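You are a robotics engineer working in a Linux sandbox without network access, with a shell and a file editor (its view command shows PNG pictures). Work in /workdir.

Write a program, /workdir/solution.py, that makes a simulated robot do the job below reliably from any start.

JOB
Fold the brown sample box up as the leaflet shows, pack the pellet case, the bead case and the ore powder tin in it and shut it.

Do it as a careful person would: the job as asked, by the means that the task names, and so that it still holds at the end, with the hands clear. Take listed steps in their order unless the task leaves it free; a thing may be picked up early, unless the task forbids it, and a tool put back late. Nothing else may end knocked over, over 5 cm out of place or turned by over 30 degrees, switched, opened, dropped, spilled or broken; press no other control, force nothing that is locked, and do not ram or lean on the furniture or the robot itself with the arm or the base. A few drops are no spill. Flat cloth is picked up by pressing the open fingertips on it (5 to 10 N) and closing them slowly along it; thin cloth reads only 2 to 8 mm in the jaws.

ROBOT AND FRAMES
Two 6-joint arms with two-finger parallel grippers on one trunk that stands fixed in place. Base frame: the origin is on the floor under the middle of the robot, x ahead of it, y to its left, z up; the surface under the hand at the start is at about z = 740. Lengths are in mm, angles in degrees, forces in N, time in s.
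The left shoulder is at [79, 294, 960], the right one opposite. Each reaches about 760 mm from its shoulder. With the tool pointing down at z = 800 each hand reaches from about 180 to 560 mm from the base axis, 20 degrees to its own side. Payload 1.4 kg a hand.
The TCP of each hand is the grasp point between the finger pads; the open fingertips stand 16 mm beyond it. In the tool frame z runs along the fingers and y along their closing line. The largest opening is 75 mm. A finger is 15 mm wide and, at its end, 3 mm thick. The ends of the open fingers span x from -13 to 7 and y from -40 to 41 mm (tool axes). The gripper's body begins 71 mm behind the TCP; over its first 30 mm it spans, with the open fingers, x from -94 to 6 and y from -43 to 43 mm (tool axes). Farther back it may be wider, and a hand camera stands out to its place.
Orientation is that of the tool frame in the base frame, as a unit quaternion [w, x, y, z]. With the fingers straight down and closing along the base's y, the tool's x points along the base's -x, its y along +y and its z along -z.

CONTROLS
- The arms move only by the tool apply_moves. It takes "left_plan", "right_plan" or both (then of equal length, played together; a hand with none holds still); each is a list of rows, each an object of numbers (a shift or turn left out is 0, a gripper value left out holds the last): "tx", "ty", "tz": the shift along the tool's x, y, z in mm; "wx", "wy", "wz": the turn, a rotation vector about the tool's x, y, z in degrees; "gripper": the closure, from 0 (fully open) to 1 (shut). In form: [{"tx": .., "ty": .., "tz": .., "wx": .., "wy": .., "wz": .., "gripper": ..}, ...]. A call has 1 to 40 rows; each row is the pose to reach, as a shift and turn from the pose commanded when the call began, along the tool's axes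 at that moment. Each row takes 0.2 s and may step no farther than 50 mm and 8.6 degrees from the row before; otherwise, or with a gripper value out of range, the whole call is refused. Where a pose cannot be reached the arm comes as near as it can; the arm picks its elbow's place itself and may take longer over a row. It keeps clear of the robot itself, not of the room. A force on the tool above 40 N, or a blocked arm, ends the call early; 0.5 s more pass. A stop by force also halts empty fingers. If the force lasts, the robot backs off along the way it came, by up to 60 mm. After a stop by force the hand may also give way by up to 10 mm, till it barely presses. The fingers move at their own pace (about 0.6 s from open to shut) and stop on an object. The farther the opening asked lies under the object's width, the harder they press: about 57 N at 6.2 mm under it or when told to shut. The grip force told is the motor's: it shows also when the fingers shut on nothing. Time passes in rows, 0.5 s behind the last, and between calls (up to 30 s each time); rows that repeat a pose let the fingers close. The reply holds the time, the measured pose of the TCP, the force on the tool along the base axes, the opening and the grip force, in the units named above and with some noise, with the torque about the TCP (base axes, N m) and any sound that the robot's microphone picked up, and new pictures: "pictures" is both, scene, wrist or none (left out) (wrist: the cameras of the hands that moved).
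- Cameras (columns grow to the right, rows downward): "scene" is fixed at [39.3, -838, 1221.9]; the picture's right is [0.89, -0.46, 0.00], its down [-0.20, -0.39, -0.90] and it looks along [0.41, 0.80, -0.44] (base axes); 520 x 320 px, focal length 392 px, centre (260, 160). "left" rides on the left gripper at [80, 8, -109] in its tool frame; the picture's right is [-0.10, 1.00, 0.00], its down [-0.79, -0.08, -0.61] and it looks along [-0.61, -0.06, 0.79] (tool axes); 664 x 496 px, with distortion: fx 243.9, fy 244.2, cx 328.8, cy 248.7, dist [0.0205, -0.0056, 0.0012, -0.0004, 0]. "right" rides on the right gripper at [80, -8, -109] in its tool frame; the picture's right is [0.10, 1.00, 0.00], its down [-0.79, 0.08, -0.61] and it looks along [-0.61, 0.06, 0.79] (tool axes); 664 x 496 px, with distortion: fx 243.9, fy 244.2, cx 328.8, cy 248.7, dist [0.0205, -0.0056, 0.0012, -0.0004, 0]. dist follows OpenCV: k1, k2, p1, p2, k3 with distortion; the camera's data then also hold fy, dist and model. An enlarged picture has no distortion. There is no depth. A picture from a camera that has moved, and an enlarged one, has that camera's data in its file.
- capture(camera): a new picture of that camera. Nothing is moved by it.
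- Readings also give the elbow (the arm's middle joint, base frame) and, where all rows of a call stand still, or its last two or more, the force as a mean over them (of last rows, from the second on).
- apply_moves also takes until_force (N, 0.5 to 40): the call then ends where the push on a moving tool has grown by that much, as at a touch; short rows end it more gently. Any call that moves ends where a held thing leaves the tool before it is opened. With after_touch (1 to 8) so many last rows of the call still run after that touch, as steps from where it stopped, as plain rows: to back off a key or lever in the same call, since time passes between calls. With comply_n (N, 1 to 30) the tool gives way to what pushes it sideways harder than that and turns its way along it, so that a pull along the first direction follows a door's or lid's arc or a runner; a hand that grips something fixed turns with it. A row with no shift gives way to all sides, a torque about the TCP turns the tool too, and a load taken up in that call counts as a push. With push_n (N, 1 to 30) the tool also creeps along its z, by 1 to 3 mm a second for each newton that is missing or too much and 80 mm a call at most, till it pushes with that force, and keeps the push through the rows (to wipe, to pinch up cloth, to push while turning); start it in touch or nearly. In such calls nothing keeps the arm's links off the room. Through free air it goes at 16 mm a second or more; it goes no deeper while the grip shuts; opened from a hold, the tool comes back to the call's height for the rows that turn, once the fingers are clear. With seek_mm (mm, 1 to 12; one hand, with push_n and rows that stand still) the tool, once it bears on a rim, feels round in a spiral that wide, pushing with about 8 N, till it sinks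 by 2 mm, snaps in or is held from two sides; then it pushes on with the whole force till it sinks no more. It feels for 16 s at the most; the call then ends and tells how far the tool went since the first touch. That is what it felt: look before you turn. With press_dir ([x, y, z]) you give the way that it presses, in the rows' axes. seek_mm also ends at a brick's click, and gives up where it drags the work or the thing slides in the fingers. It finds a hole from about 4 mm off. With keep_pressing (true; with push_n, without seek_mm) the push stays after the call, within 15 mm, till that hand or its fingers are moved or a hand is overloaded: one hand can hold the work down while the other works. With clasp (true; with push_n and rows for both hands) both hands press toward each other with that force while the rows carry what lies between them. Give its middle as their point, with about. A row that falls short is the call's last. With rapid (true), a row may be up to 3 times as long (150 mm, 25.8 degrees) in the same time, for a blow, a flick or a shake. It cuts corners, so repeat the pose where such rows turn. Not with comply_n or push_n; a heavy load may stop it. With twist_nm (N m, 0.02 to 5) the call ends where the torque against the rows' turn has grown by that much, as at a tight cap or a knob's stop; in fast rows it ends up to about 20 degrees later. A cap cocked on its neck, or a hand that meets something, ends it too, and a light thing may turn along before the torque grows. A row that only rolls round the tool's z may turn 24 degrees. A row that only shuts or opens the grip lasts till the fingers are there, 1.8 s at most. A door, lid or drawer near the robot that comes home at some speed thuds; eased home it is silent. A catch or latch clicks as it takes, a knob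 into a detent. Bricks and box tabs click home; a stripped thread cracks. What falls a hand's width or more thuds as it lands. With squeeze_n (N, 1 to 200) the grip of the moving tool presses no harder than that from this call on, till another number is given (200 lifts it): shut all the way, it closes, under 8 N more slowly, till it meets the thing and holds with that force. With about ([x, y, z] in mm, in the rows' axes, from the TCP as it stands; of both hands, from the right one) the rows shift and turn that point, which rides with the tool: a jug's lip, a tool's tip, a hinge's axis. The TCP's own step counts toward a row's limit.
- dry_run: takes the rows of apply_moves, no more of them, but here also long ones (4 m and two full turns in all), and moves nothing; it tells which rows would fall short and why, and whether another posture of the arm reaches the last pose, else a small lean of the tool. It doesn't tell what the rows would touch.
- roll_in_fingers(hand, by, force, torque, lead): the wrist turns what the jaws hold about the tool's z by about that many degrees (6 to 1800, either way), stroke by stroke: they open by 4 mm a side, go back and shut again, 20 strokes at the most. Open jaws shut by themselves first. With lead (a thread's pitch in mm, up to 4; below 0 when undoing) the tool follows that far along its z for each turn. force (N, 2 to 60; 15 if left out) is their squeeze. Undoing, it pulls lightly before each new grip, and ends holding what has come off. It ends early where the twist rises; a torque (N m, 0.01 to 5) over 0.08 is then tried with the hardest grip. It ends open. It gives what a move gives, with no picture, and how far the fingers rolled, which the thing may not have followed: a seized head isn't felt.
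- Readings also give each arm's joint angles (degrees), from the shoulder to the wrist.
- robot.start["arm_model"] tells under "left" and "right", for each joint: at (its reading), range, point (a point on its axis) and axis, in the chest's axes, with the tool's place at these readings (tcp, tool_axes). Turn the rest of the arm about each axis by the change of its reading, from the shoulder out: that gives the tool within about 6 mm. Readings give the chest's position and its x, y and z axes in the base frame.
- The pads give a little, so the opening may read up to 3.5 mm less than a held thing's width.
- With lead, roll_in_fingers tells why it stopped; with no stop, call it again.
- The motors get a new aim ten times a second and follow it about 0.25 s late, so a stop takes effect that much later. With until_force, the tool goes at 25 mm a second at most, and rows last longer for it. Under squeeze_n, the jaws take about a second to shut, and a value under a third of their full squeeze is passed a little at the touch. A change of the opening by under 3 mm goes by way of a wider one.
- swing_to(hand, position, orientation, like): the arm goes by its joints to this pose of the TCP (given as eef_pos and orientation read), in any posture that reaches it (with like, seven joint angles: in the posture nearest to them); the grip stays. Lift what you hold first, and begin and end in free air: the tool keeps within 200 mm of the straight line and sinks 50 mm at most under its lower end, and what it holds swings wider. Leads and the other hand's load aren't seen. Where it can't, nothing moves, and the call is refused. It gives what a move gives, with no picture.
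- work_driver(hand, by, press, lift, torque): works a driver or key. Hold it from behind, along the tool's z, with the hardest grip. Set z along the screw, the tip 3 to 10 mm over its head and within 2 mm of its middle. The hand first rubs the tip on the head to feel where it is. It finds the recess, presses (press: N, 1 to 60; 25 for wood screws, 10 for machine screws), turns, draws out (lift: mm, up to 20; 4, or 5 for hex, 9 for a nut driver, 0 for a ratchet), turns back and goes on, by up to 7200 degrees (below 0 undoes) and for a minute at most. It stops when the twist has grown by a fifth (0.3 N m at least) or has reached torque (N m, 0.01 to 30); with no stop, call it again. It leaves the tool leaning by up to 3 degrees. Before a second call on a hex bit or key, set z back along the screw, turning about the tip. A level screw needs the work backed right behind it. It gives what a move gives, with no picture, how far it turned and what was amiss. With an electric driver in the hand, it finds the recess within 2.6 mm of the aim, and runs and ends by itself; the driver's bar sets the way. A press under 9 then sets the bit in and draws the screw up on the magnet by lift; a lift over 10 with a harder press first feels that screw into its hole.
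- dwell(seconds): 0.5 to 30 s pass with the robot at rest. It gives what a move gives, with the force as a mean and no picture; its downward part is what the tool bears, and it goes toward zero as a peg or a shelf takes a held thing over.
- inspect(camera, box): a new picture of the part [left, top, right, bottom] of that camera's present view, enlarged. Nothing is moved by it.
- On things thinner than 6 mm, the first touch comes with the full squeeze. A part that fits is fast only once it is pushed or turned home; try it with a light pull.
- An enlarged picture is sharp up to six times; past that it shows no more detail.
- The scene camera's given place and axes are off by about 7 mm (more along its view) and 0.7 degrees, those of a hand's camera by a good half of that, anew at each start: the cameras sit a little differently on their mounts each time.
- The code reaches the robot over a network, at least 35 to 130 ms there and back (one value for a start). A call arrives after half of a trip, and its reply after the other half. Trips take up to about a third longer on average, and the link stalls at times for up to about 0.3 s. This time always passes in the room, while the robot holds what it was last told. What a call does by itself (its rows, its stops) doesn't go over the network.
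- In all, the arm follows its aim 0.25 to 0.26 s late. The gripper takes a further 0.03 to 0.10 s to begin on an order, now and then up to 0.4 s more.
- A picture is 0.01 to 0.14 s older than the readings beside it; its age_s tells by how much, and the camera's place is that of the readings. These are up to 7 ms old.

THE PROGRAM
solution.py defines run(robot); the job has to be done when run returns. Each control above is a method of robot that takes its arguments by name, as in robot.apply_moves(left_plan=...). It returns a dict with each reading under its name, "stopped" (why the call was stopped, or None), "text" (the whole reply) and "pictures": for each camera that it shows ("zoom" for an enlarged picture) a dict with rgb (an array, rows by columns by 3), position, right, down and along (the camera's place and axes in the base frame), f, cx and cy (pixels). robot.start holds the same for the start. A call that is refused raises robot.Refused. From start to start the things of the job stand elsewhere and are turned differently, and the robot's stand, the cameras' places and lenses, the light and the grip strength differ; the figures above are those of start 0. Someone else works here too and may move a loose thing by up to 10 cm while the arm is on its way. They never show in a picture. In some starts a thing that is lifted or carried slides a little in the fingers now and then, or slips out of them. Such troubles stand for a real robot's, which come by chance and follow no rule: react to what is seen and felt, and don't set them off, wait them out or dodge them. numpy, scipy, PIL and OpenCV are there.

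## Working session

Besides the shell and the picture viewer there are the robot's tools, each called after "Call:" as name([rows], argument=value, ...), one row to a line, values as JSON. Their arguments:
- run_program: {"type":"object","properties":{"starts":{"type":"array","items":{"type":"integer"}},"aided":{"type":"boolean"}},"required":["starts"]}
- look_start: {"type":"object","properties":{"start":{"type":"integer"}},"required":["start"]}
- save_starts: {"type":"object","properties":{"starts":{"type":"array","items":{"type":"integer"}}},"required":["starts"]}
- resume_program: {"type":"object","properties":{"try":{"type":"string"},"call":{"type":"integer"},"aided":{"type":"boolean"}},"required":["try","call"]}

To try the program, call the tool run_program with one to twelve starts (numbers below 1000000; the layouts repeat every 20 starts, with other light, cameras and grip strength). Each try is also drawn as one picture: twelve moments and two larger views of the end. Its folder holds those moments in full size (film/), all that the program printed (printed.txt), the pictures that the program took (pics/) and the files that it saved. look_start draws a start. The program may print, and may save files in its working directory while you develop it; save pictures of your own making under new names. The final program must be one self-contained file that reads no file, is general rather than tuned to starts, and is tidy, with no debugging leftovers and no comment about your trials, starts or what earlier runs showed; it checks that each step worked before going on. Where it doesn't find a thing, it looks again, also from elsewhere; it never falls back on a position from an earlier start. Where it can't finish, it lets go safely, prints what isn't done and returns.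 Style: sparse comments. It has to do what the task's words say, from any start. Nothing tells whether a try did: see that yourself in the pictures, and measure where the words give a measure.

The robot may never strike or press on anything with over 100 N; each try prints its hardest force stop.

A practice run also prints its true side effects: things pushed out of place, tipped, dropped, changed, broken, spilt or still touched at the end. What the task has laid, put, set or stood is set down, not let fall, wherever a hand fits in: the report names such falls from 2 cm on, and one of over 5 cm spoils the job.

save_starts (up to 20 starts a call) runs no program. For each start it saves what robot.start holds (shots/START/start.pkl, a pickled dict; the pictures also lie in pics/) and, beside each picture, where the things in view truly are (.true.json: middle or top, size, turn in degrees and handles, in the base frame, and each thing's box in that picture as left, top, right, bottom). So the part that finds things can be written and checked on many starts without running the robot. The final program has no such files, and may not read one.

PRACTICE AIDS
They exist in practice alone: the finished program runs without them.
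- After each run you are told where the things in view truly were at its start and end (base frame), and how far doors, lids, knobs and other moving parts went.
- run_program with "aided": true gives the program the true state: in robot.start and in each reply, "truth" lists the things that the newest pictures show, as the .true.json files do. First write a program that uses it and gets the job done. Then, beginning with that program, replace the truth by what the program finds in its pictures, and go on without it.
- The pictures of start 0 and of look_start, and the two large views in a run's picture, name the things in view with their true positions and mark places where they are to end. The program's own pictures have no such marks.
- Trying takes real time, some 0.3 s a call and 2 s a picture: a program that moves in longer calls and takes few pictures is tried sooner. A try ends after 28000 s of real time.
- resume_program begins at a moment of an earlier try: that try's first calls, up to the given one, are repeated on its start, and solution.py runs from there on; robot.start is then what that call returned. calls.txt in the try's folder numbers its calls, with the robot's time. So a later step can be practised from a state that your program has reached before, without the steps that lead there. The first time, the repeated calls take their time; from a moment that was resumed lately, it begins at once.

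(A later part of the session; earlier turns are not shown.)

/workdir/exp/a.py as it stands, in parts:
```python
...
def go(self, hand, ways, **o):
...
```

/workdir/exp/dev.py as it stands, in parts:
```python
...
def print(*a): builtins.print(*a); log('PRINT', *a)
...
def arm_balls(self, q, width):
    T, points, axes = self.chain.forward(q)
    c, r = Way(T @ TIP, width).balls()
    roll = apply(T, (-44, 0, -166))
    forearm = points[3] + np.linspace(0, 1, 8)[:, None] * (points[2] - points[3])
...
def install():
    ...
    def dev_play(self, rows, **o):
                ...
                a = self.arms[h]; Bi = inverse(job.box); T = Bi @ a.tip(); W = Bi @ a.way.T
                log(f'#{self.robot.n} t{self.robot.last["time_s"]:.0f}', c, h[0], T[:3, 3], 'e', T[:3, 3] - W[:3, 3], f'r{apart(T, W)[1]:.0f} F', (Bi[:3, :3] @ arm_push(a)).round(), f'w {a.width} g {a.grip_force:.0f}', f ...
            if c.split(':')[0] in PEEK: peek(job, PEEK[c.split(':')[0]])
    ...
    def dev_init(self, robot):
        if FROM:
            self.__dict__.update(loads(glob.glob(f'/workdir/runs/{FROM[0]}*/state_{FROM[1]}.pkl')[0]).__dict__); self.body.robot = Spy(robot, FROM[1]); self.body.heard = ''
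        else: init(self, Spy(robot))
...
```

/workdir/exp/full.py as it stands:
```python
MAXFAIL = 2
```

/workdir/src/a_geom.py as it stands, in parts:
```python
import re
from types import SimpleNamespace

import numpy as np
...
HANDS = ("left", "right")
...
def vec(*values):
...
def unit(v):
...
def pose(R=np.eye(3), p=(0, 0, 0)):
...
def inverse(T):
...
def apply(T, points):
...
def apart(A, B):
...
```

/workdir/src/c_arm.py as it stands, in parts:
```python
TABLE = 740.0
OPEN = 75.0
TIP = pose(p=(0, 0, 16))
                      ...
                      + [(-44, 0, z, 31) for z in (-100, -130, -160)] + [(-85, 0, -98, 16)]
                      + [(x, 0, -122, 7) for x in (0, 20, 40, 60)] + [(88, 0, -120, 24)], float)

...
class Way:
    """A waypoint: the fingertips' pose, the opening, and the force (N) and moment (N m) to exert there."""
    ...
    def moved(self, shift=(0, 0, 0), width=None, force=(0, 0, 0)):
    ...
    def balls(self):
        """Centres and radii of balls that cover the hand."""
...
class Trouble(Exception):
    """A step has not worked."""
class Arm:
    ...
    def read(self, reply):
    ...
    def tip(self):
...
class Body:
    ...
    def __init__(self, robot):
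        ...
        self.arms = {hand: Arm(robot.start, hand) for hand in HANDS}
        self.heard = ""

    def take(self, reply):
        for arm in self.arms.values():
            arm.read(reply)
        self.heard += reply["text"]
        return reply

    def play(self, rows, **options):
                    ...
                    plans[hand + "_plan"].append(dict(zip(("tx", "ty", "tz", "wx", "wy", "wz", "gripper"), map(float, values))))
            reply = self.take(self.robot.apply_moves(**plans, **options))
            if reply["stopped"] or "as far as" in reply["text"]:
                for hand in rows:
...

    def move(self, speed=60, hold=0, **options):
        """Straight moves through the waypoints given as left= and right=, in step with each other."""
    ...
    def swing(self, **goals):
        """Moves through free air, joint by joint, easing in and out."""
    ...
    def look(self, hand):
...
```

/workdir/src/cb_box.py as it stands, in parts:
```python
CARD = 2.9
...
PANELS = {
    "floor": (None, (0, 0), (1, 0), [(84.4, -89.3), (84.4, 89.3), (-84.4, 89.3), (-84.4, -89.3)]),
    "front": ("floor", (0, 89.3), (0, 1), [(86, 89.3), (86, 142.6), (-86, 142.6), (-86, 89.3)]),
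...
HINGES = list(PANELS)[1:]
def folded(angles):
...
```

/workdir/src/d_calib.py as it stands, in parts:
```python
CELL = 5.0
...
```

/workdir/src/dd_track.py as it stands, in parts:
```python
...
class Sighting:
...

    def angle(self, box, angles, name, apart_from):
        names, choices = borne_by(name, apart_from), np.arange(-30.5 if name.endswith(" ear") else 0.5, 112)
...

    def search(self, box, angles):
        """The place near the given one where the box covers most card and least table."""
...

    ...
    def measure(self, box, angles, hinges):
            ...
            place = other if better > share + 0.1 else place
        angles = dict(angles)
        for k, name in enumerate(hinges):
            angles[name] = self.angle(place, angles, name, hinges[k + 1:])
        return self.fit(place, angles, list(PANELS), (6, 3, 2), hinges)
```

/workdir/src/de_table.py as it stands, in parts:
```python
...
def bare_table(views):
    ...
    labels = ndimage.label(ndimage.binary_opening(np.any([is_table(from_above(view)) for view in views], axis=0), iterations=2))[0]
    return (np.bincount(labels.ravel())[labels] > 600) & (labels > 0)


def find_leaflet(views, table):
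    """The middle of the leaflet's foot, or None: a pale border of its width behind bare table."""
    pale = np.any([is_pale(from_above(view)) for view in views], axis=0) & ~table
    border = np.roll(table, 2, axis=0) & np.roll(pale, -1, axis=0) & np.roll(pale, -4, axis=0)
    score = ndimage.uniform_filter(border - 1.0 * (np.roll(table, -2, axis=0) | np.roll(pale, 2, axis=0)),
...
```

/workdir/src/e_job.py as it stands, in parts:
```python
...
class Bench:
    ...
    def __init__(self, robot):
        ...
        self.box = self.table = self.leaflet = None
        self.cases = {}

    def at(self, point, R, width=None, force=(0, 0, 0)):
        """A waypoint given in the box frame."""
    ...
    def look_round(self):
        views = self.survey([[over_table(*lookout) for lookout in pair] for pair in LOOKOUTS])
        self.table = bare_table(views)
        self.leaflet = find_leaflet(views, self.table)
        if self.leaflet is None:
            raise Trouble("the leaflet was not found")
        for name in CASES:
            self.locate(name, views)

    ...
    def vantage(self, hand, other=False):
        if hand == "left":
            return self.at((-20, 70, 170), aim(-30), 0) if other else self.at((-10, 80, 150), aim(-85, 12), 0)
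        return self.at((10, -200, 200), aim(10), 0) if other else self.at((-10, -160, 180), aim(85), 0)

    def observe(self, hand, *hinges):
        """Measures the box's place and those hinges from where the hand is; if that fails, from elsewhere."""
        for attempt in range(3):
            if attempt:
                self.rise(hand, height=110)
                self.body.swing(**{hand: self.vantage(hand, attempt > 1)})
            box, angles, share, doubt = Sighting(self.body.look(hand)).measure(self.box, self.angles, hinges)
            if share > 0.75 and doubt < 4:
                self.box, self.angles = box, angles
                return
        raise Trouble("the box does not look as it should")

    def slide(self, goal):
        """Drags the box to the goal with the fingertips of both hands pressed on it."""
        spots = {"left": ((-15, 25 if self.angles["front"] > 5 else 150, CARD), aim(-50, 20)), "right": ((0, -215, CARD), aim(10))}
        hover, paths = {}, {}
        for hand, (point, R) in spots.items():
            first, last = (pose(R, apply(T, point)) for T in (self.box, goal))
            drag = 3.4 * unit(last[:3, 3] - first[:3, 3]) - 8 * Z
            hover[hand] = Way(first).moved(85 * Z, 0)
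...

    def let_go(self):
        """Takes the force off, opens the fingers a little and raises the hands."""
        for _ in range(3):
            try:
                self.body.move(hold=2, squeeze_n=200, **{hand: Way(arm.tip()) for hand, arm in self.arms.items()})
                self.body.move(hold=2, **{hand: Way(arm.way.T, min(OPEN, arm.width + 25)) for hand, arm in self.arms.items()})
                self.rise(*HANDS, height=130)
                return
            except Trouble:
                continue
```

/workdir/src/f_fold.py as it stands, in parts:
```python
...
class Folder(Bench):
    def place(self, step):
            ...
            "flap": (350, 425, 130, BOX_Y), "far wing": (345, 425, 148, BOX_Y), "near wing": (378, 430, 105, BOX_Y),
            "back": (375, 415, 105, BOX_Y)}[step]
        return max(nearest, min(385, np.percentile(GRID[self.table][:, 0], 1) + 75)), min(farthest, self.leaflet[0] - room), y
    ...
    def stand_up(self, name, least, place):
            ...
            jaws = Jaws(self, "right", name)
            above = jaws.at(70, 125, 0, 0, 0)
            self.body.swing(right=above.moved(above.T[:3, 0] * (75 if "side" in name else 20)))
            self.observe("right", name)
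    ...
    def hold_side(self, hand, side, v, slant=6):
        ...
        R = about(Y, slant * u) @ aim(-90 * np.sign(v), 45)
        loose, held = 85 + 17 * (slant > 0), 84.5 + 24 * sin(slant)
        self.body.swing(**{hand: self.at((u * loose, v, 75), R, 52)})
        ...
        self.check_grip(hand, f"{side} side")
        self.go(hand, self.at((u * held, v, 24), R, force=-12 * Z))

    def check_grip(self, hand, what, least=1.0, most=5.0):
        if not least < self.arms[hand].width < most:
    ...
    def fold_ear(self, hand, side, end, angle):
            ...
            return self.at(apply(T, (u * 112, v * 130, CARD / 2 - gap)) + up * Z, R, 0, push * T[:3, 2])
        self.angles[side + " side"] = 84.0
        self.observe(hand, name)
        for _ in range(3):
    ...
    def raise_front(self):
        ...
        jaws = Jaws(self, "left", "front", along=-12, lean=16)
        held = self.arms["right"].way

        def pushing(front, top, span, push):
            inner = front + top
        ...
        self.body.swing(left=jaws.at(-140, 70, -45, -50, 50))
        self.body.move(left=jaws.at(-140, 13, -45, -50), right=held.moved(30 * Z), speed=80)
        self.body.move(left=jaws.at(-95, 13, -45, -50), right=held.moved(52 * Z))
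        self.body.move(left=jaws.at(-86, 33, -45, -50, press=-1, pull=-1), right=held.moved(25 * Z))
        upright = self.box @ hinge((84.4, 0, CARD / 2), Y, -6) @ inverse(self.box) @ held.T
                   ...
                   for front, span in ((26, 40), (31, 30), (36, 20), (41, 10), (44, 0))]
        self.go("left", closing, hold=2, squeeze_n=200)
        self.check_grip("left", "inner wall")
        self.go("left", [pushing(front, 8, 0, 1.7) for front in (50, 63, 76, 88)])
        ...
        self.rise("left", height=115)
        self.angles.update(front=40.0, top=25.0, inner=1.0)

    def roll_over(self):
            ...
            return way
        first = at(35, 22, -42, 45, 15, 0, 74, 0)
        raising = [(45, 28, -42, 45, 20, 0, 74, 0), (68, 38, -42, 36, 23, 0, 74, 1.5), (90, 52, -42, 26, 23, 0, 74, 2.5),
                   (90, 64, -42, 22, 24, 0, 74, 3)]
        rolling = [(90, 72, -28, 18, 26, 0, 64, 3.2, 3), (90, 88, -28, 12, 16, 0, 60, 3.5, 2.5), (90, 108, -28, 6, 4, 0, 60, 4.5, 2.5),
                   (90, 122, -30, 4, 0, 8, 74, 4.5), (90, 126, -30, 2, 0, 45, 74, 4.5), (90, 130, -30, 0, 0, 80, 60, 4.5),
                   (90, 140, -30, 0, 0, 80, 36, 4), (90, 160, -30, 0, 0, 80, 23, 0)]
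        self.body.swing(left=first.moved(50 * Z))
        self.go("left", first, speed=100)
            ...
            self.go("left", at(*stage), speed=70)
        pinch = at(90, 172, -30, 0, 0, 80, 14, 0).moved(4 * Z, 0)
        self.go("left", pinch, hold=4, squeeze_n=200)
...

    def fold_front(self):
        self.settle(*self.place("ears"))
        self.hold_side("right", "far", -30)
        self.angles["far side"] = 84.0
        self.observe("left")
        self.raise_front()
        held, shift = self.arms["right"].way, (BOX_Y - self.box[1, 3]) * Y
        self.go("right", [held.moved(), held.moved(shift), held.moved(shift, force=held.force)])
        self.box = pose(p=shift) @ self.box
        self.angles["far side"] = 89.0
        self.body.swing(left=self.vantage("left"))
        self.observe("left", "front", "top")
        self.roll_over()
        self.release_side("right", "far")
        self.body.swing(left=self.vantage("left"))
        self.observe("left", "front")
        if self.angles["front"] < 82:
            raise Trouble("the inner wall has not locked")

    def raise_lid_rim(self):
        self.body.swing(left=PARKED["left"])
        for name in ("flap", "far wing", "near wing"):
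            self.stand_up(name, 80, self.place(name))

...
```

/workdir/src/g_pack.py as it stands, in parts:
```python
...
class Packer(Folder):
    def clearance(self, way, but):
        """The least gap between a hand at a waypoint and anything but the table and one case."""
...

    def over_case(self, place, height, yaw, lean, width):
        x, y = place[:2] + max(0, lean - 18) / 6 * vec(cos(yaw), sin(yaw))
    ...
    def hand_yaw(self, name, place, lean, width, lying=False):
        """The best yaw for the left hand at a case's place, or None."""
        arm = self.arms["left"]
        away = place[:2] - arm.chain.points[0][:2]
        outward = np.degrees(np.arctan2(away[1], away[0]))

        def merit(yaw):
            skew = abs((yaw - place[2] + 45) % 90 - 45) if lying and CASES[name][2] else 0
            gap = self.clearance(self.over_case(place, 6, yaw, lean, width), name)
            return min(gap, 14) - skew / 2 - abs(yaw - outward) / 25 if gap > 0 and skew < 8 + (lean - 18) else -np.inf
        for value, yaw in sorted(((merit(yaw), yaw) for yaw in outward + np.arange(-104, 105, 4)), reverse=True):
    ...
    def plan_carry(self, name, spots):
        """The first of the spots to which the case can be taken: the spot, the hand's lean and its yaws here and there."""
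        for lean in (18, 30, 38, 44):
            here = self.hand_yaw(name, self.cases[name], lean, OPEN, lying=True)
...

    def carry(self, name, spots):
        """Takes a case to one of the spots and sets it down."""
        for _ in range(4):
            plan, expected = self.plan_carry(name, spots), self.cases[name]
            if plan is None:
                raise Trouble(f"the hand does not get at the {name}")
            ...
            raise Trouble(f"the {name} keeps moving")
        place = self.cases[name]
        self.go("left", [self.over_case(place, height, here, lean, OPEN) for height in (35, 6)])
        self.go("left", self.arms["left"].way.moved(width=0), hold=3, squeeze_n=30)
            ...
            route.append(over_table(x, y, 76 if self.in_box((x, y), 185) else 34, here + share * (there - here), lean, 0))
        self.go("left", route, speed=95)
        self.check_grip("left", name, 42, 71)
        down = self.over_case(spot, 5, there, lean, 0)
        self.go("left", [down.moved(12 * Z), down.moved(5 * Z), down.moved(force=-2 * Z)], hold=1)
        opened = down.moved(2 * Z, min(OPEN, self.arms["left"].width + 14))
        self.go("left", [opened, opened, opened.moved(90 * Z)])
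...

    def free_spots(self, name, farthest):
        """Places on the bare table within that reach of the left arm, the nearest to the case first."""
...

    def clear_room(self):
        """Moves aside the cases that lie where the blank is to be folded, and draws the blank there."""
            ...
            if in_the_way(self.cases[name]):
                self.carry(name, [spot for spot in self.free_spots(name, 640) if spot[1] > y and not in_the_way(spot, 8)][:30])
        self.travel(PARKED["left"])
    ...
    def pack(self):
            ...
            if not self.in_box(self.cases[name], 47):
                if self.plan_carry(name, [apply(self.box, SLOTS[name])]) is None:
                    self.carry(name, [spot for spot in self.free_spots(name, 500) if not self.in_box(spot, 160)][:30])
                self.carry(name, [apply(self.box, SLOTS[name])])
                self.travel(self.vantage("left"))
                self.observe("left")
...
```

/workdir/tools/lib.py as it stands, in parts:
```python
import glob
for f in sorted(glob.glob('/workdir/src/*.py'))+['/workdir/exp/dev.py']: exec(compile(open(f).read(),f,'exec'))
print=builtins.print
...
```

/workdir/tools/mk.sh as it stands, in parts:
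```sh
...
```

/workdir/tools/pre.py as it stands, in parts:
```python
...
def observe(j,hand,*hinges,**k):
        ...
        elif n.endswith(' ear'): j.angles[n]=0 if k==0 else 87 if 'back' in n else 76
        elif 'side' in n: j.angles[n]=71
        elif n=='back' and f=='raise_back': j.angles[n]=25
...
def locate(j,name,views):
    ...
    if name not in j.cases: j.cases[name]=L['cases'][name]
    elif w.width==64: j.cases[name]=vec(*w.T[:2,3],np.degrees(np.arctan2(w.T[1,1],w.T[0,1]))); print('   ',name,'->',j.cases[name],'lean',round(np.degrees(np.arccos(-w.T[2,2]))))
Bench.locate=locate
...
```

View /workdir/pics/v.png

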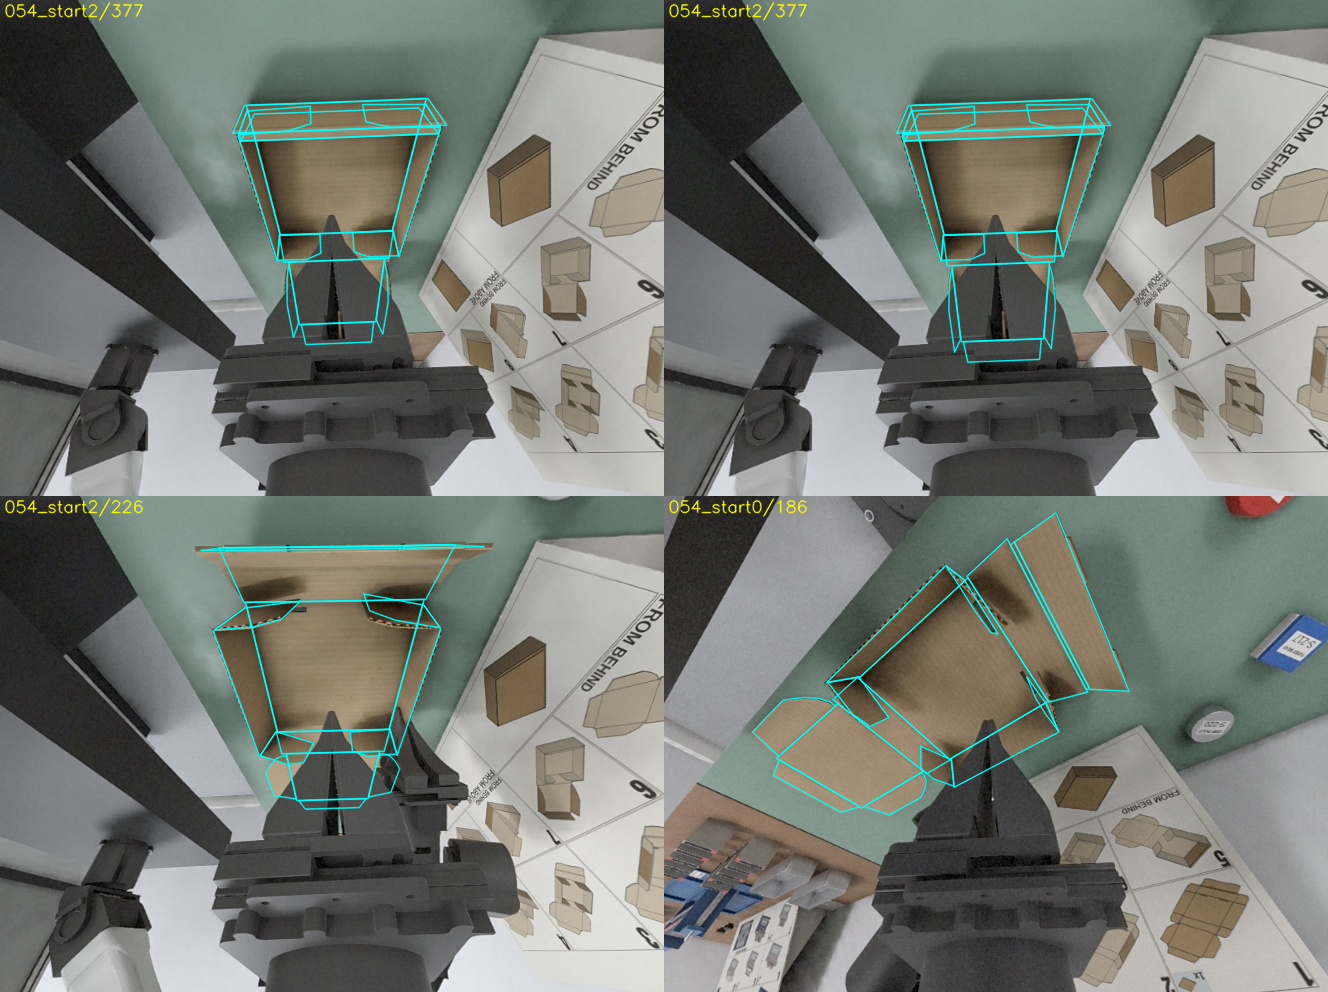

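```bash
cd /workdir; cat > tools/ed.py <<'E'
import glob
def sub(old,new,count=1):
    hits=[p for p in sorted(glob.glob('/workdir/src/*.py'))+['/workdir/exp/dev.py','/workdir/tools/pre.py'] if old in open(p).read()]
    assert len(hits)==1 and (count==0 or open(hits[0]).read().count(old)==count),(hits,old)
    s=open(hits[0]).read(); open(hits[0],'w').write(s.replace(old,new))
def between(first,last,new):
    hits=[p for p in sorted(glob.glob('/workdir/src/*.py')) if first in open(p).read()]; assert len(hits)==1,(hits,first)
    s=open(hits[0]).read(); a=s.index(first); b=s.index(last,a+1) if last else len(s); open(hits[0],'w').write(s[:a]+new+s[b:])
E
PYTHONPATH=tools python3 - <<'E'
from ed import *
between('    def angle(self, box','    def search(self','''    def scan(self, box, angles, name, hinges):
        """The best support for a panel and those that hang on it, and the angles of the given hinges among them."""
        names, choices = borne_by(name, hinges), np.arange(-30.5 if name.endswith(" ear") else 0.5, 112, 1.5)
        peaks = [(0.0, {})]
        if name in hinges:
            supports = ndimage.gaussian_filter1d([self.support(box, {**angles, name: choice}, names) for choice in choices], 0.7)
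            supports -= 1e-4 * np.minimum(np.abs(choices - angles[name]), 20)
            tops = np.flatnonzero(supports == ndimage.maximum_filter1d(supports, 5))
            peaks = [(supports[k], {name: float(choices[k])}) for k in sorted(tops, key=lambda k: -supports[k])[:3]]
        results = []
        for support, found in peaks:
            for child in hinges:
                if PANELS[child][0] in names:
                    more, others = self.scan(box, {**angles, **found}, child, hinges)
                    support, found = support + more, {**found, **others}
            results.append((support, found))
        return max(results, key=lambda result: result[0])

''')
sub('''        angles = dict(angles)
        for k, name in enumerate(hinges):
            angles[name] = self.angle(place, angles, name, hinges[k + 1:])
        return self.fit(place, angles, list''','''        return self.fit(place, {**angles, **self.scan(place, angles, "floor", hinges)[1]}, list''')
sub('''self.at((-20, 70, 170), aim(-30), 0) if other else self.at((-10, 80, 150), aim(-85, 12), 0)''','''self.at((-10, 80, 150), aim(-75, 12), 0) if other else self.at((-20, 60, 160), aim(-30), 0)''')
between('    def observe(self','    def slide(','''    def observe(self, hand, *hinges):
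        """Measures the box's place and those hinges; if that fails, all that may have moved, and from elsewhere."""
        loose = [name for name in (borne_by("back") if self.locked else HINGES) if self.angles[name] or name in hinges]
        for attempt in range(3):
            if attempt:
                self.rise(hand, height=110)
                self.body.swing(**{hand: self.vantage(hand, attempt > 1)})
            sighting = Sighting(self.body.look(hand))
            for unknown in (hinges, loose):
                box, angles, share, doubt = sighting.measure(self.box, self.angles, unknown)
                if share > 0.78 and doubt < 4:
                    self.box, self.angles = box, angles
                    return
        raise Trouble("the box does not look as it should")

''')
sub('''        self.cases = {}
''','''        self.cases = {}
        self.locked = self.carrying = False
''')
between('        spots = {"left": ((-15','        hover, paths','''        shunned = np.clip(270 - apply(self.box, -215 * Y)[0], 0, 60)  # keeps the right hand off the robot's platform
        spots = {"left": ((-15, 25 if self.angles["front"] > 5 else 150, CARD), aim(-50, 20)), "right": ((shunned, -215, CARD), aim(80))}
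''')
between('    def let_go(self',None,'''    def let_go(self):
        """Sets down what is carried, takes the force off, opens the fingers a little and raises the hands."""
        def set_down():
            way = self.arms["left"].way
            self.go("left", way.moved((TABLE + 5 - way.T[2, 3]) * Z), speed=40)

        def loosen():
            self.body.move(hold=3, **{hand: Way(arm.tip(), min(OPEN, arm.width + 25)) for hand, arm in self.arms.items()})
        for action in [set_down] * self.carrying + [loosen, lambda: self.rise(*HANDS, height=130)]:
            for _ in range(3):
                with suppress(Trouble):
                    action()
                    break
        self.carrying = False
''')
sub('import re\nfrom','import re\nfrom contextlib import suppress\nfrom')
sub('''        self.heard = ""

    def take(self, reply):
        for arm in self.arms.values():
            arm.read(reply)
        self.heard += reply["text"]
        return reply
''','')
sub('''            reply = self.take(self.robot.apply_moves(**plans, **options))
''','''            reply = self.robot.apply_moves(**plans, **options)
            for arm in self.arms.values():
                arm.read(reply)
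''')
# front
sub('loose, held = 85 + 17 * (slant > 0), 84.5 + 24 * sin(slant)','loose, held = 85 + 50 * cos(self.angles[side + " side"]), 84.5 + 24 * sin(slant)')
sub('''        self.go(hand, self.at((u * held, v, 24), R, force=-12 * Z))
''','''        self.go(hand, self.at((u * held, v, 24), R, force=-12 * Z))
        self.angles[side + " side"] = 90.0 - slant
''')
sub('''        self.angles[side + " side"] = 84.0
''','')
between('        first = at(35, 22','        rolling = ','''        front, rolled = self.angles["front"], self.angles["top"] + self.angles["inner"]
        first = at(front, rolled, -42, 45, 18, 0, 74, 0)
        raising = [((front + 90) / 2, rolled + 13, -42, 36, 23, 0, 74, 1.5), (90, max(52, rolled + 10), -42, 26, 23, 0, 74, 2.5),
                   (90, max(64, rolled), -42, 22, 24, 0, 74, 3)]
''')
between('        self.body.swing(left=first.moved(50 * Z))','        pinch = at(90, 172','''        outside = first.moved(32 * self.box[:3, 1])
        self.body.swing(left=outside.moved(45 * Z))
        self.go("left", [outside, first] + [at(*stage) for stage in raising], speed=80)
        for front, least, *rest in rolling:
            self.go("left", at(front, max(least, rolled), *rest), speed=70)
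''')
between('    def fold_front(self','    def raise_lid_rim','''    def fold_front(self):
        self.travel(self.vantage("left"))
        self.observe("left", "far side")
        flat = self.angles["front"] + self.angles["top"] < 30
        self.settle(*self.place("ears" if flat else "inner"))
        self.hold_side("right", "far", -30, slant=6 * flat)
        if flat:
            self.observe("left")
            self.raise_front()
            held, shift = self.arms["right"].way, (BOX_Y - self.box[1, 3]) * Y
            self.go("right", [held.moved(), held.moved(shift), held.moved(shift, force=held.force)])
            self.box = pose(p=shift) @ self.box
        self.body.swing(left=self.vantage("left"))
        self.observe("left", "front", "top")
        self.roll_over()
        self.release_side("right", "far")
        self.body.swing(left=self.vantage("left"))
        self.observe("left", "front", "near side")
        self.locked = min(self.angles["front"], self.angles["near side"]) > 82
        if not self.locked:
            raise Trouble("the inner wall has not locked over the ears")

''')
sub('''        self.angles.update(front=40.0, top=25.0, inner=1.0)
''','''        self.angles.update({"front": 45.0, "top": 23.0, "inner": 1.0, "far side": 89.0})
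''')
sub('''        held = self.arms["right"].way

        def pushing''','''        held, lift = self.arms["right"].way, max(0, 1 - self.angles["front"] / 18) * Z

        def pushing''')
sub('held.moved(30 * Z)','held.moved(30 * lift)'); sub('held.moved(52 * Z)','held.moved(52 * lift)'); sub('held.moved(25 * Z)','held.moved(25 * lift)')
sub('''        self.go("left", closing, hold=2, squeeze_n=200)
''','''        self.angles["front"] = 15.0
        self.go("left", closing, hold=2, squeeze_n=200)
''')
sub('''"back": (375, 415, 105, BOX_Y)}''','''"inner": (350, 415, 148, BOX_Y), "back": (375, 415, 105, BOX_Y)}''')
# packing
between('    def clearance(self','    def over_case','''    def gaps(self, points, but):
        """How far the points are from anything but the table and one case."""
        behind = points - self.leaflet
        gaps = [outside_block(points, *PLATFORM),
                np.maximum(behind @ vec(-cos(LEAFLET_LEAN), 0, sin(LEAFLET_LEAN)), np.abs(behind[:, 1]) - LEAFLET_WIDTH / 2) - 5,
                outside_block(points, vec(0, GRID[self.table][:, 1].max() + 30, 0), vec(2000, 2000, TABLE + 50))]
        for name, place in self.cases.items():
            if name != but:
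                aside = np.linalg.norm(points[:, :2] - place[:2], axis=1) - (32 if CASES[name][2] else 26)
                gaps.append(np.maximum(aside, points[:, 2] - TABLE - CASE_HEIGHT - CARD))
        for bounds, T in zip(BOUNDS, folded(self.angles).values()):
            local = apply(inverse(self.box @ T), points)
            beyond = np.maximum((local[:, :2] @ bounds[:, :2].T + bounds[:, 2]).max(1), 0)
            gaps.append(np.hypot(beyond, local[:, 2] - CARD / 2) + 8 * (T[2, 2] > 0.99))
        return np.min(gaps, axis=0)

    def bearing(self, place):
        """A place's distance and heading from the left arm's base."""
        away = place[:2] - self.arms["left"].chain.points[0][:2]
        return np.linalg.norm(away), np.degrees(np.arctan2(away[1], away[0]))

''')
sub('''        arm = self.arms["left"]
        away = place[:2] - arm.chain.points[0][:2]
        outward = np.degrees(np.arctan2(away[1], away[0]))
''','''        arm, outward = self.arms["left"], self.bearing(place)[1]
''')
sub('''            gap = self.clearance(self.over_case(place, 6, yaw, lean, width), name)
''','''            centres, radii = self.over_case(place, 6, yaw, lean, width).balls()
            gap = (self.gaps(centres, name) - radii).min()
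''')
sub('for lean in (18, 30, 38, 44):','for lean in (18, 30):')
between('    def carry(self','        place = self.cases[name]\n        self.go("left", [self.over','''    def on_case(self, place):
        distance, heading = self.bearing(place)
        return over_table(*place[:2], CASE_HEIGHT, heading, np.interp(distance, (450, 620, 710), (20, 40, 58)), 0)

    def draw_near(self, name):
        """Slides a case to a free place within easy reach, with the fingertips pressed on its lid."""
        here = vec(*self.cases[name][:2], TABLE)
        spots = [spot for spot in self.free_spots(name, 570, 60) if np.linalg.norm(spot - here) > 30][:60]
        if not spots:
            raise Trouble(f"there is no room for the {name}")
        spot = max(spots, key=lambda spot: min(34, self.gaps(np.linspace(here, spot, 7)[1:] + 9 * Z, name).min()))
        first, last, pull = self.on_case(here), self.on_case(spot), 2 * unit(spot - here) - 5 * Z
        self.go("left", [first.moved(10 * Z), first.moved(force=-5 * Z), first.moved(force=pull), last.moved(force=pull),
                         last.moved(force=-3 * Z), last.moved(10 * Z), last.moved(72 * Z)])
        self.locate(name, [self.body.look("left")])

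    def bring(self, name, spots):
        """Takes a case to one of the spots; if the jaws don't get round it where it lies, it is drawn nearer first."""
        for _ in range(6):
            plan, expected = self.plan_carry(name, spots), self.cases[name]
            hover = self.over_case(expected, 90, plan[2], plan[1], OPEN) if plan else self.on_case(expected).moved(72 * Z)
            self.travel(hover)
            self.locate(name, [self.body.look("left")])
            if apart(self.arms["left"].way.T, hover.T)[0] < 6 and np.linalg.norm((self.cases[name] - expected)[:2]) < 10:
                if plan:
                    return self.carry(name, *plan)
                self.draw_near(name)
        raise Trouble(f"the hand does not get at the {name}")

    def carry(self, name, spot, lean, here, there):
''')
sub('''        self.go("left", route, speed=95)
''','''        self.carrying = True
        self.go("left", route, speed=95)
        self.carrying = self.arms["left"].width > 42
''')
sub('''        opened = down.moved(2''','''        self.carrying = False
        opened = down.moved(2''')
between('    def free_spots(self','    def clear_room','''    def free_spots(self, name, farthest, room):
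        """Places on the table with that much room, within that reach of the left arm, the nearest to the case first."""
        spots = GRID[::3, ::3][ndimage.distance_transform_edt(self.table)[::3, ::3] * CELL > 38]
        away = np.linalg.norm((spots - self.arms["left"].chain.points[0])[:, :2], axis=1)
        free = (away > 230) & (away < farthest) & (self.gaps(spots + 9 * Z, name) > room)
        cost = np.linalg.norm(spots[:, :2] - self.cases[name][:2], axis=1) + 3 * np.maximum(away - 520, 0)
        return [spots[k] for k in cost.argsort() if free[k]]

''')
sub('self.carry(name, [spot for spot in self.free_spots(name, 640) if','self.bring(name, [spot for spot in self.free_spots(name, 620, 46) if')
between('                if self.plan_carry(name, [apply','                self.travel(self.vantage','''                self.bring(name, [apply(self.box, SLOTS[name])])
''')
between('    return (np.bincount(labels','\n\n\ndef find_leaflet','''    return (np.bincount(labels.ravel())[labels] > 600) & (labels > 0)


def hull(cells):
    corners = cv2.convexHull(np.argwhere(cells.T).astype(np.int32))
    return cv2.fillConvexPoly(np.zeros(cells.shape, np.uint8), corners, 1) > 0''')
sub('''        self.table = bare_table(views)
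        self.leaflet = find_leaflet(views, self.table)
        if self.leaflet is None:
            raise Trouble("the leaflet was not found")
''','''        bare = bare_table(views)
        self.leaflet = find_leaflet(views, bare)
        if self.leaflet is None:
            raise Trouble("the leaflet was not found")
        self.table = hull(bare)
''')
sub('''for _ in range(4):
            try:
                step()''','''for _ in range(6):
            try:
                step()''')
sub('''f'w {a.width} g {a.grip_force:.0f}', file''','''f'w {a.width} g {a.grip_force:.0f}', 'ft', np.round(self.robot.last[h + '_ft_force']), file''')
sub("; self.body.heard = ''","")
sub('''    elif w.width==64:''','''    elif sys._getframe(1).f_code.co_name=='draw_near': j.cases[name]=vec(*w.T[:2,3],j.cases[name][2]); print('    DRAW',name,j.cases[name])
    elif w.width==64:''')
sub('''        elif 'side' in n: j.angles[n]=71''','''        elif 'side' in n: j.angles[n]=71 if j.angles['front']<80 else 91''')
E
(python3 tools/pre.py 0,4,5,6,7 > /tmp/a.txt 2>&1 &  python3 tools/pre.py 10,11,13,14,19 > /tmp/b.txt 2>&1; wait); cat /tmp/a.txt /tmp/b.txt | grep -v "miss -[2-5]$" | cut -c1-170; python3 tools/see.py 054_start2/226 054_start0/84 054_start2/147
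```

```text
layout 0 [ 557.5 -135.   740. ] 220.0 300.0
    bead case -> [ 404.  -132.    38.5] lean 18
    ore powder tin -> [440.  -65.   38.2] lean 18
    pellet case -> [368.  -65.  100.2] lean 18
   t [20, 38, 65, 218, 310, 390, 666, 707, 773, 814] calls 295 pics 77
layout 4 [ 657.5 -140.   740. ] 315.0 300.0
  TROUBLE fold_front the left hand cannot reach [378. -75. 900.] ['fold_front:232', 'travel:97', 'sw:39']
    DRAW bead case [570. 245. 132.]
    bead case -> [ 405.  -132.    38.6] lean 18
    ore powder tin -> [441.  -65.   10.2] lean 18
    pellet case -> [369.  -65.   68.3] lean 18
   t [19, 39, 66, 219, 312, 594, 634, 710, 751] calls 263 pics 75
    raise_sides:119>stand_up:111>prise:85 miss -7
layout 5 [ 657.5 -185.   740. ] 315.0 245.0
    pellet case -> [510.  125.   68.7] lean 18
  TROUBLE fold_front the left hand cannot reach [378. -75. 900.] ['fold_front:232', 'travel:97', 'sw:39']
    DRAW bead case [ 570.  200. -158.]
    bead case -> [ 405.  -132.    38.6] lean 18
    ore powder tin -> [441.6 -66.9  18.2] lean 30
    pellet case -> [369.  -65.   68.2] lean 18
   t [19, 51, 78, 231, 324, 606, 647, 717, 758] calls 269 pics 77
    raise_sides:119>stand_up:111>prise:85 miss -7
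layout 6 [ 507.5 -135.   740. ] 175.0 300.0
    bead case -> [ 390.2 -132.    37.4] lean 18
    ore powder tin -> [426.2 -65.   37.1] lean 18
    pellet case -> [354.2 -65.   98.9] lean 18
   t [20, 39, 66, 217, 321, 400, 682, 723, 788, 829] calls 295 pics 81
    clear_room:140>settle:146>slide:133 cmd-platform -24
    clear_room:140>settle:146>slide:133 platform -16
layout 7 [ 557.5 -280.   740. ] 220.0 150.0
    pellet case -> [255.  110.   -2.2] lean 18
    bead case -> [495.  110.   66.4] lean 18
    ore powder tin -> [556.8  49.1  63.2] lean 30
    bead case -> [ 404.  -132.    38.5] lean 18
    ore powder tin -> [440.  -65.   38.2] lean 18
    pellet case -> [368.  -65.  100.2] lean 18
   t [19, 83, 110, 263, 355, 434, 711, 752, 813, 854] calls 316 pics 83
layout 10 [ 557.5 -135.   740. ] 220.0 295.0
    bead case -> [ 404.  -132.    38.5] lean 18
    ore powder tin -> [440.  -65.   38.2] lean 18
    pellet case -> [368.  -65.  100.2] lean 18
   t [20, 38, 65, 218, 311, 390, 667, 707, 771, 811] calls 294 pics 77
    clear_room:140>settle:146>slide:133 cmd-platform 20
    pack:145>bring:90>carry:96 leaflet 4
    pack:145>bring:90>carry:97 leaflet 4
    pack:145>bring:90>carry:107 leaflet 4
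layout 11 [ 647.5 -315.   740. ] 315.0 200.0
    pellet case -> [525.  110.   67.8] lean 18
    bead case -> [585.  155.   82.6] lean 18
    ore powder tin -> [570.   50.   63.9] lean 18
  TROUBLE fold_front the left hand cannot reach [378. -75. 900.] ['fold_front:232', 'travel:97', 'sw:39']
    bead case -> [ 405.  -132.    38.6] lean 18
    ore powder tin -> [441.  -65.   10.2] lean 18
    pellet case -> [369.  -65.   68.3] lean 18
   t [19, 82, 109, 262, 355, 637, 678, 737, 778] calls 279 pics 79
    raise_sides:119>stand_up:111>prise:85 miss -7
layout 13 [ 507.5 -230.   740. ] 170.0 200.0
    pellet case -> [465.  110.   64.9] lean 18
    bead case -> [ 390.2 -132.    37.4] lean 18
    ore powder tin -> [426.2 -65.   37.1] lean 18
    pellet case -> [354.2 -65.   98.9] lean 18
   t [19, 54, 80, 232, 335, 415, 697, 737, 797, 838] calls 303 pics 83
layout 14 [ 605. -235.  740.] 265.0 200.0
    bead case -> [315.  140.   41.9] lean 18
    ore powder tin -> [525.   80.   64.7] lean 18
    bead case -> [ 378.5 -132.    36.4] lean 18
    ore powder tin -> [414.5 -65.   40.2] lean 18
    DRAW pellet case [540. 110.  87.]
    pellet case -> [342.5 -65.   53.7] lean 18
   t [22, 70, 97, 250, 343, 422, 698, 738, 806, 846] calls 311 pics 82
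    raise_back:273 miss -6
layout 19 [ 612.5 -280.   740. ] 265.0 155.0
    pellet case -> [510.   95.   65.5] lean 18
    bead case -> [570.   50.   63.9] lean 18
    bead case -> [ 378.5 -132.    36.4] lean 18
    DRAW ore powder tin [525.   5. -22.]
    ore powder tin -> [414.5 -65.   40.2] lean 18
    pellet case -> [342.5 -65.   53.7] lean 18
   t [22, 70, 97, 250, 343, 422, 698, 738, 803, 844] calls 311 pics 82
    raise_back:273 miss -6
054_start2/226 fold_front:1202 [390.9 -97.4  -3. ] s0.95 d1.3 0.7s front=31(46) top=48(21) inner=1(1) FS=89(88) FFE=80(85) FBE=87(88) NS=69(68) NFE=78(77) NBE=87(87)
054_start0/84 stand_up:1067 [ 378.5 -126.4   -0.2] s0.98 d1.4 0.3s FS=71(70) NS=22(30)
054_start2/147 stand_up:1067 [ 411.4 -134.6   -1.3] s0.97 d1.3 0.3s FS=67(66) NS=27(23)
```

```bash
cd /workdir; PYTHONPATH=tools python3 - <<'E'
from ed import *
sub('self.at((-20, 60, 160), aim(-30), 0)','self.at((-10, 60, 150), aim(-30, 12), 0)')
between('        shunned = np.clip','            drag = 3.4','''        spots = {"left": (25 if self.angles["front"] > 5 else 150, aim(-60, 20)), "right": (-215, aim(80))}
        hover, paths = {}, {}
        for hand, (v, R) in spots.items():
            u = np.clip(300 - apply(self.box, v * Y)[0], -10, 60)  # clear of the robot's platform
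            first, last = (pose(R, apply(T, (u, v, CARD))) for T in (self.box, goal))
''')
sub('+ [(88, 0, -120, 24)]','+ [(88, 0, -120, 24), (-44, 0, -195, 65)]')
sub('''    c, r = Way(T @ TIP, width).balls()
''','''    c, r = (x[:-1] for x in Way(T @ TIP, width).balls())
''')
E
(python3 tools/pre.py 4,6,16 > /tmp/a.txt 2>&1 &  python3 tools/pre.py 10,11,17 > /tmp/b.txt 2>&1; wait); cat /tmp/a.txt /tmp/b.txt | grep -v "miss -[2-5]$" | grep -v -- "->" | cut -c1-170; python3 tools/see.py 054_start0/84 054_start2/147 054_start2/301 054_start2/340; tools/mk.sh full
```

```text
layout 4 [ 657.5 -140.   740. ] 315.0 300.0
    DRAW bead case [570. 245. 132.]
   t [19, 39, 66, 219, 312, 390, 666, 706, 780, 821] calls 298 pics 78
    raise_sides:119>stand_up:111>prise:85 miss -7
layout 6 [ 507.5 -135.   740. ] 175.0 300.0
   t [20, 39, 66, 217, 321, 399, 681, 721, 785, 826] calls 295 pics 81
layout 16 [ 507.5 -230.   740. ] 195.0 200.0
   t [19, 72, 99, 250, 354, 432, 714, 754, 814, 855] calls 311 pics 85
layout 10 [ 557.5 -135.   740. ] 220.0 295.0
   t [20, 38, 65, 218, 311, 389, 666, 706, 769, 810] calls 294 pics 77
    pack:145>bring:90>carry:96 leaflet 4
    pack:145>bring:90>carry:97 leaflet 4
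    pack:145>bring:90>carry:107 leaflet 4
layout 11 [ 647.5 -315.   740. ] 315.0 200.0
   t [19, 82, 109, 262, 355, 433, 709, 749, 807, 848] calls 314 pics 82
    raise_sides:119>stand_up:111>prise:85 miss -7
layout 17 [ 510. -140.  740.] 170.0 295.0
   t [23, 41, 68, 219, 323, 401, 678, 718, 783, 824] calls 298 pics 79
054_start0/84 stand_up:1067 [ 378.5 -126.4   -0.2] s0.98 d1.4 0.3s FS=71(70) NS=22(30)
054_start2/147 stand_up:1067 [ 411.4 -134.6   -1.3] s0.97 d1.3 0.3s FS=67(66) NS=27(23)
054_start2/301 stand_up:1067 [ 401.7 -102.8   -4.6] s0.98 d1.7 0.3s front=91(90) top=80(80) inner=100(100) flap=90(89) FS=92(92) FW=26(30) FFE=89(89) FBE=87(88) NS=89(89) NFE=89(90) NBE=87(87)
054_start2/340 stand_up:1067 [383.2 -93.7  -3.4] s0.83 d1.8 0.3s front=91(90) top=80(80) inner=100(99) flap=89(88) FS=92(92) FW=88(87) FFE=89(89) FBE=87(88) NS=91(91) NW=25(26) NFE=89(90) NBE=87(87)
04:49:40
```

View /workdir/pics/v.png

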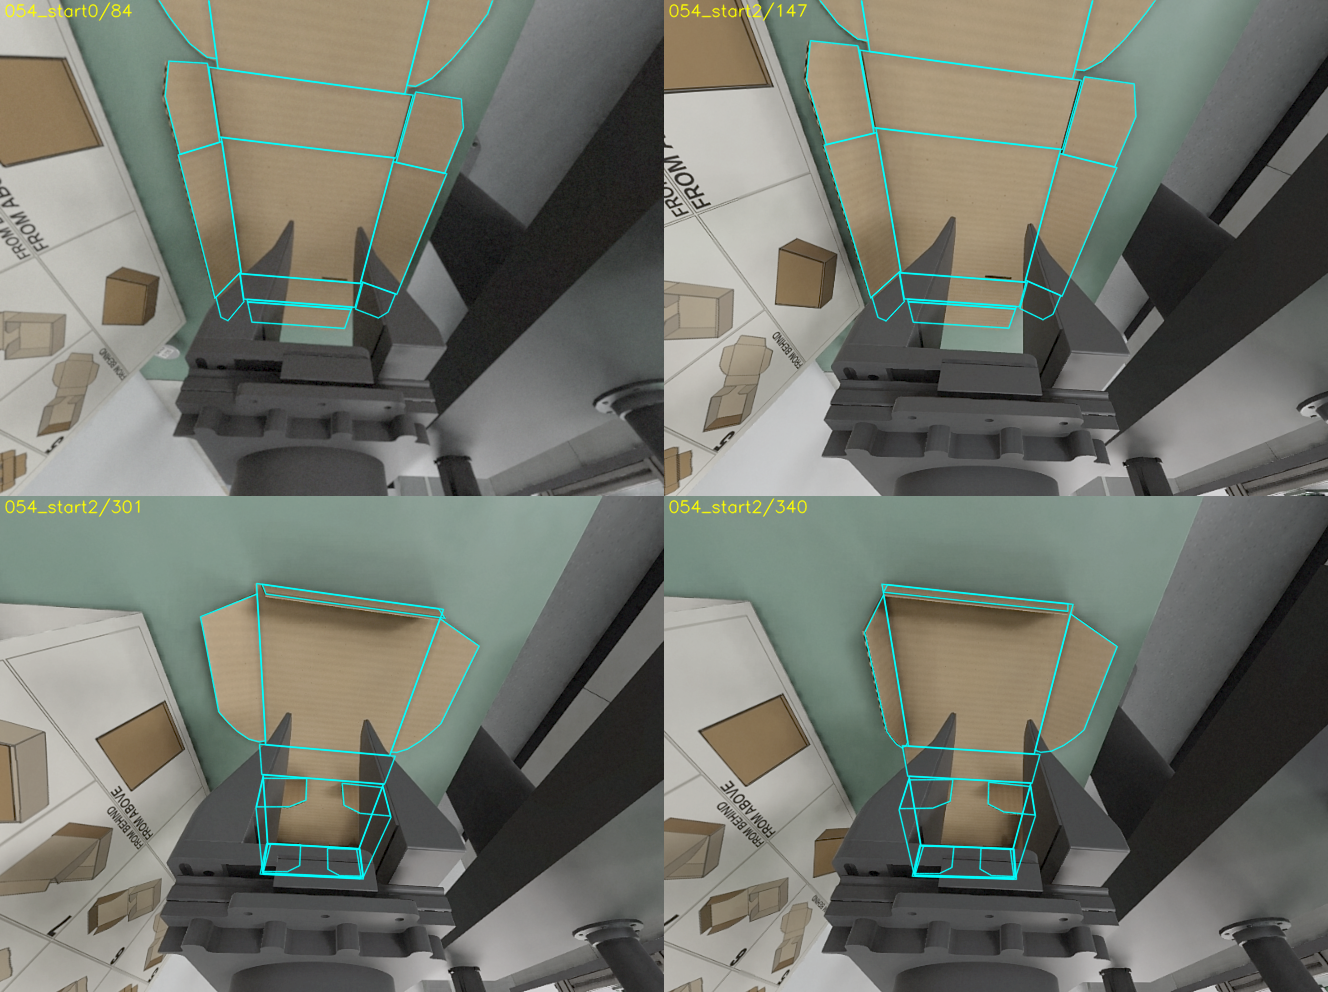

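```bash
cd /workdir; PYTHONPATH=tools python3 - <<'E'
from ed import *
sub('above = jaws.at(70, 125, 0, 0, 0)','above = jaws.at(140, 88, 0, 0, 74)')
sub('''(75 if "side" in name else 20)''','''(45 if "side" in name else 0)''')
E
(python3 tools/pre.py 4 > /tmp/a.txt 2>&1 &  python3 tools/pre.py 6 > /tmp/b.txt 2>&1; wait); cat /tmp/a.txt /tmp/b.txt | grep -v "miss -[2-5]$" | grep -v -- "->" | cut -c1-170; echo "MAXFAIL = 5" > exp/full.py; tools/mk.sh full
cat > tools/sum.py <<'E'
# compact summary of the last batch of runs (or of the given pattern)
import sys,glob,re
ds=sorted(glob.glob('/workdir/runs/*')); pat=sys.argv[1] if len(sys.argv)>1 else ds[-1].split('/')[-1][:3]
for d in [d for d in ds if d.split('/')[-1].startswith(pat)]:
    out=[d.split('/')[-1]]
    try: L=open(d+'/out.txt').read().split('\n')
    except FileNotFoundError: L=open(d+'/printed.txt').read().split('\n')
    for l in L:
        if l.startswith('=='): w=l.split(); out.append(f'\n {w[1]} {w[2]} {w[3]}'+(''.join(' '+x for x in w[5:] if x!='['))+':')
        elif l.startswith('calib'): out.append('cal%.1f'%max(map(float,re.search(r'miss \[(.*)\]',l)[1].split())))
        elif m:=re.match(r'(#\d+) t\d+ (\w+):\d+ . \[(.*?)\] e (\[.*?\])?(.*)s(\d\.\d\d) d([\d.inf]+)(.*)',l):
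            e=[float(x) for x in m[4][1:-1].split()] if m[4] else [0]
            s=(m[8].strip() or m[2][:5])+m[5].strip()
            if float(m[6])<0.84 or float(m[7])>3 or max(map(abs,e))>9: s+=f'!{m[1]} s{m[6]} d{m[7]} e{e}'
            out.append(s+',')
        elif m:=re.match(r'(#\d+) t\d+ (\w+).*?\[(.*?)\] e (\[.*?\])?.*uv \[(.*)\]',l):
            e=[float(x) for x in m[4][1:-1].split()] if m[4] else [0]; uv=[round(float(x)) for x in m[5].split()]
            out.append(m[2][:4]+(str(uv) if max(map(abs,uv))<100 else '')+(f'!{m[1]} e{e}' if max(map(abs,e))>9 else '')+',')
        elif l.strip(): out.append('<'+re.sub(r'\(the readings.*|While .*?:|stopped in |the force on the tool ','',l.strip())[:150]+'>')
    print(*out)
E
```

```text
layout 4 [ 657.5 -140.   740. ] 315.0 300.0
    DRAW bead case [570. 245. 132.]
   t [19, 39, 66, 227, 320, 398, 692, 732, 807, 848] calls 298 pics 78
    raise_sides:119>stand_up:111>prise:85 miss -7
layout 6 [ 507.5 -135.   740. ] 175.0 300.0
   t [20, 39, 66, 225, 329, 407, 705, 745, 808, 849] calls 295 pics 81
04:50:06
```

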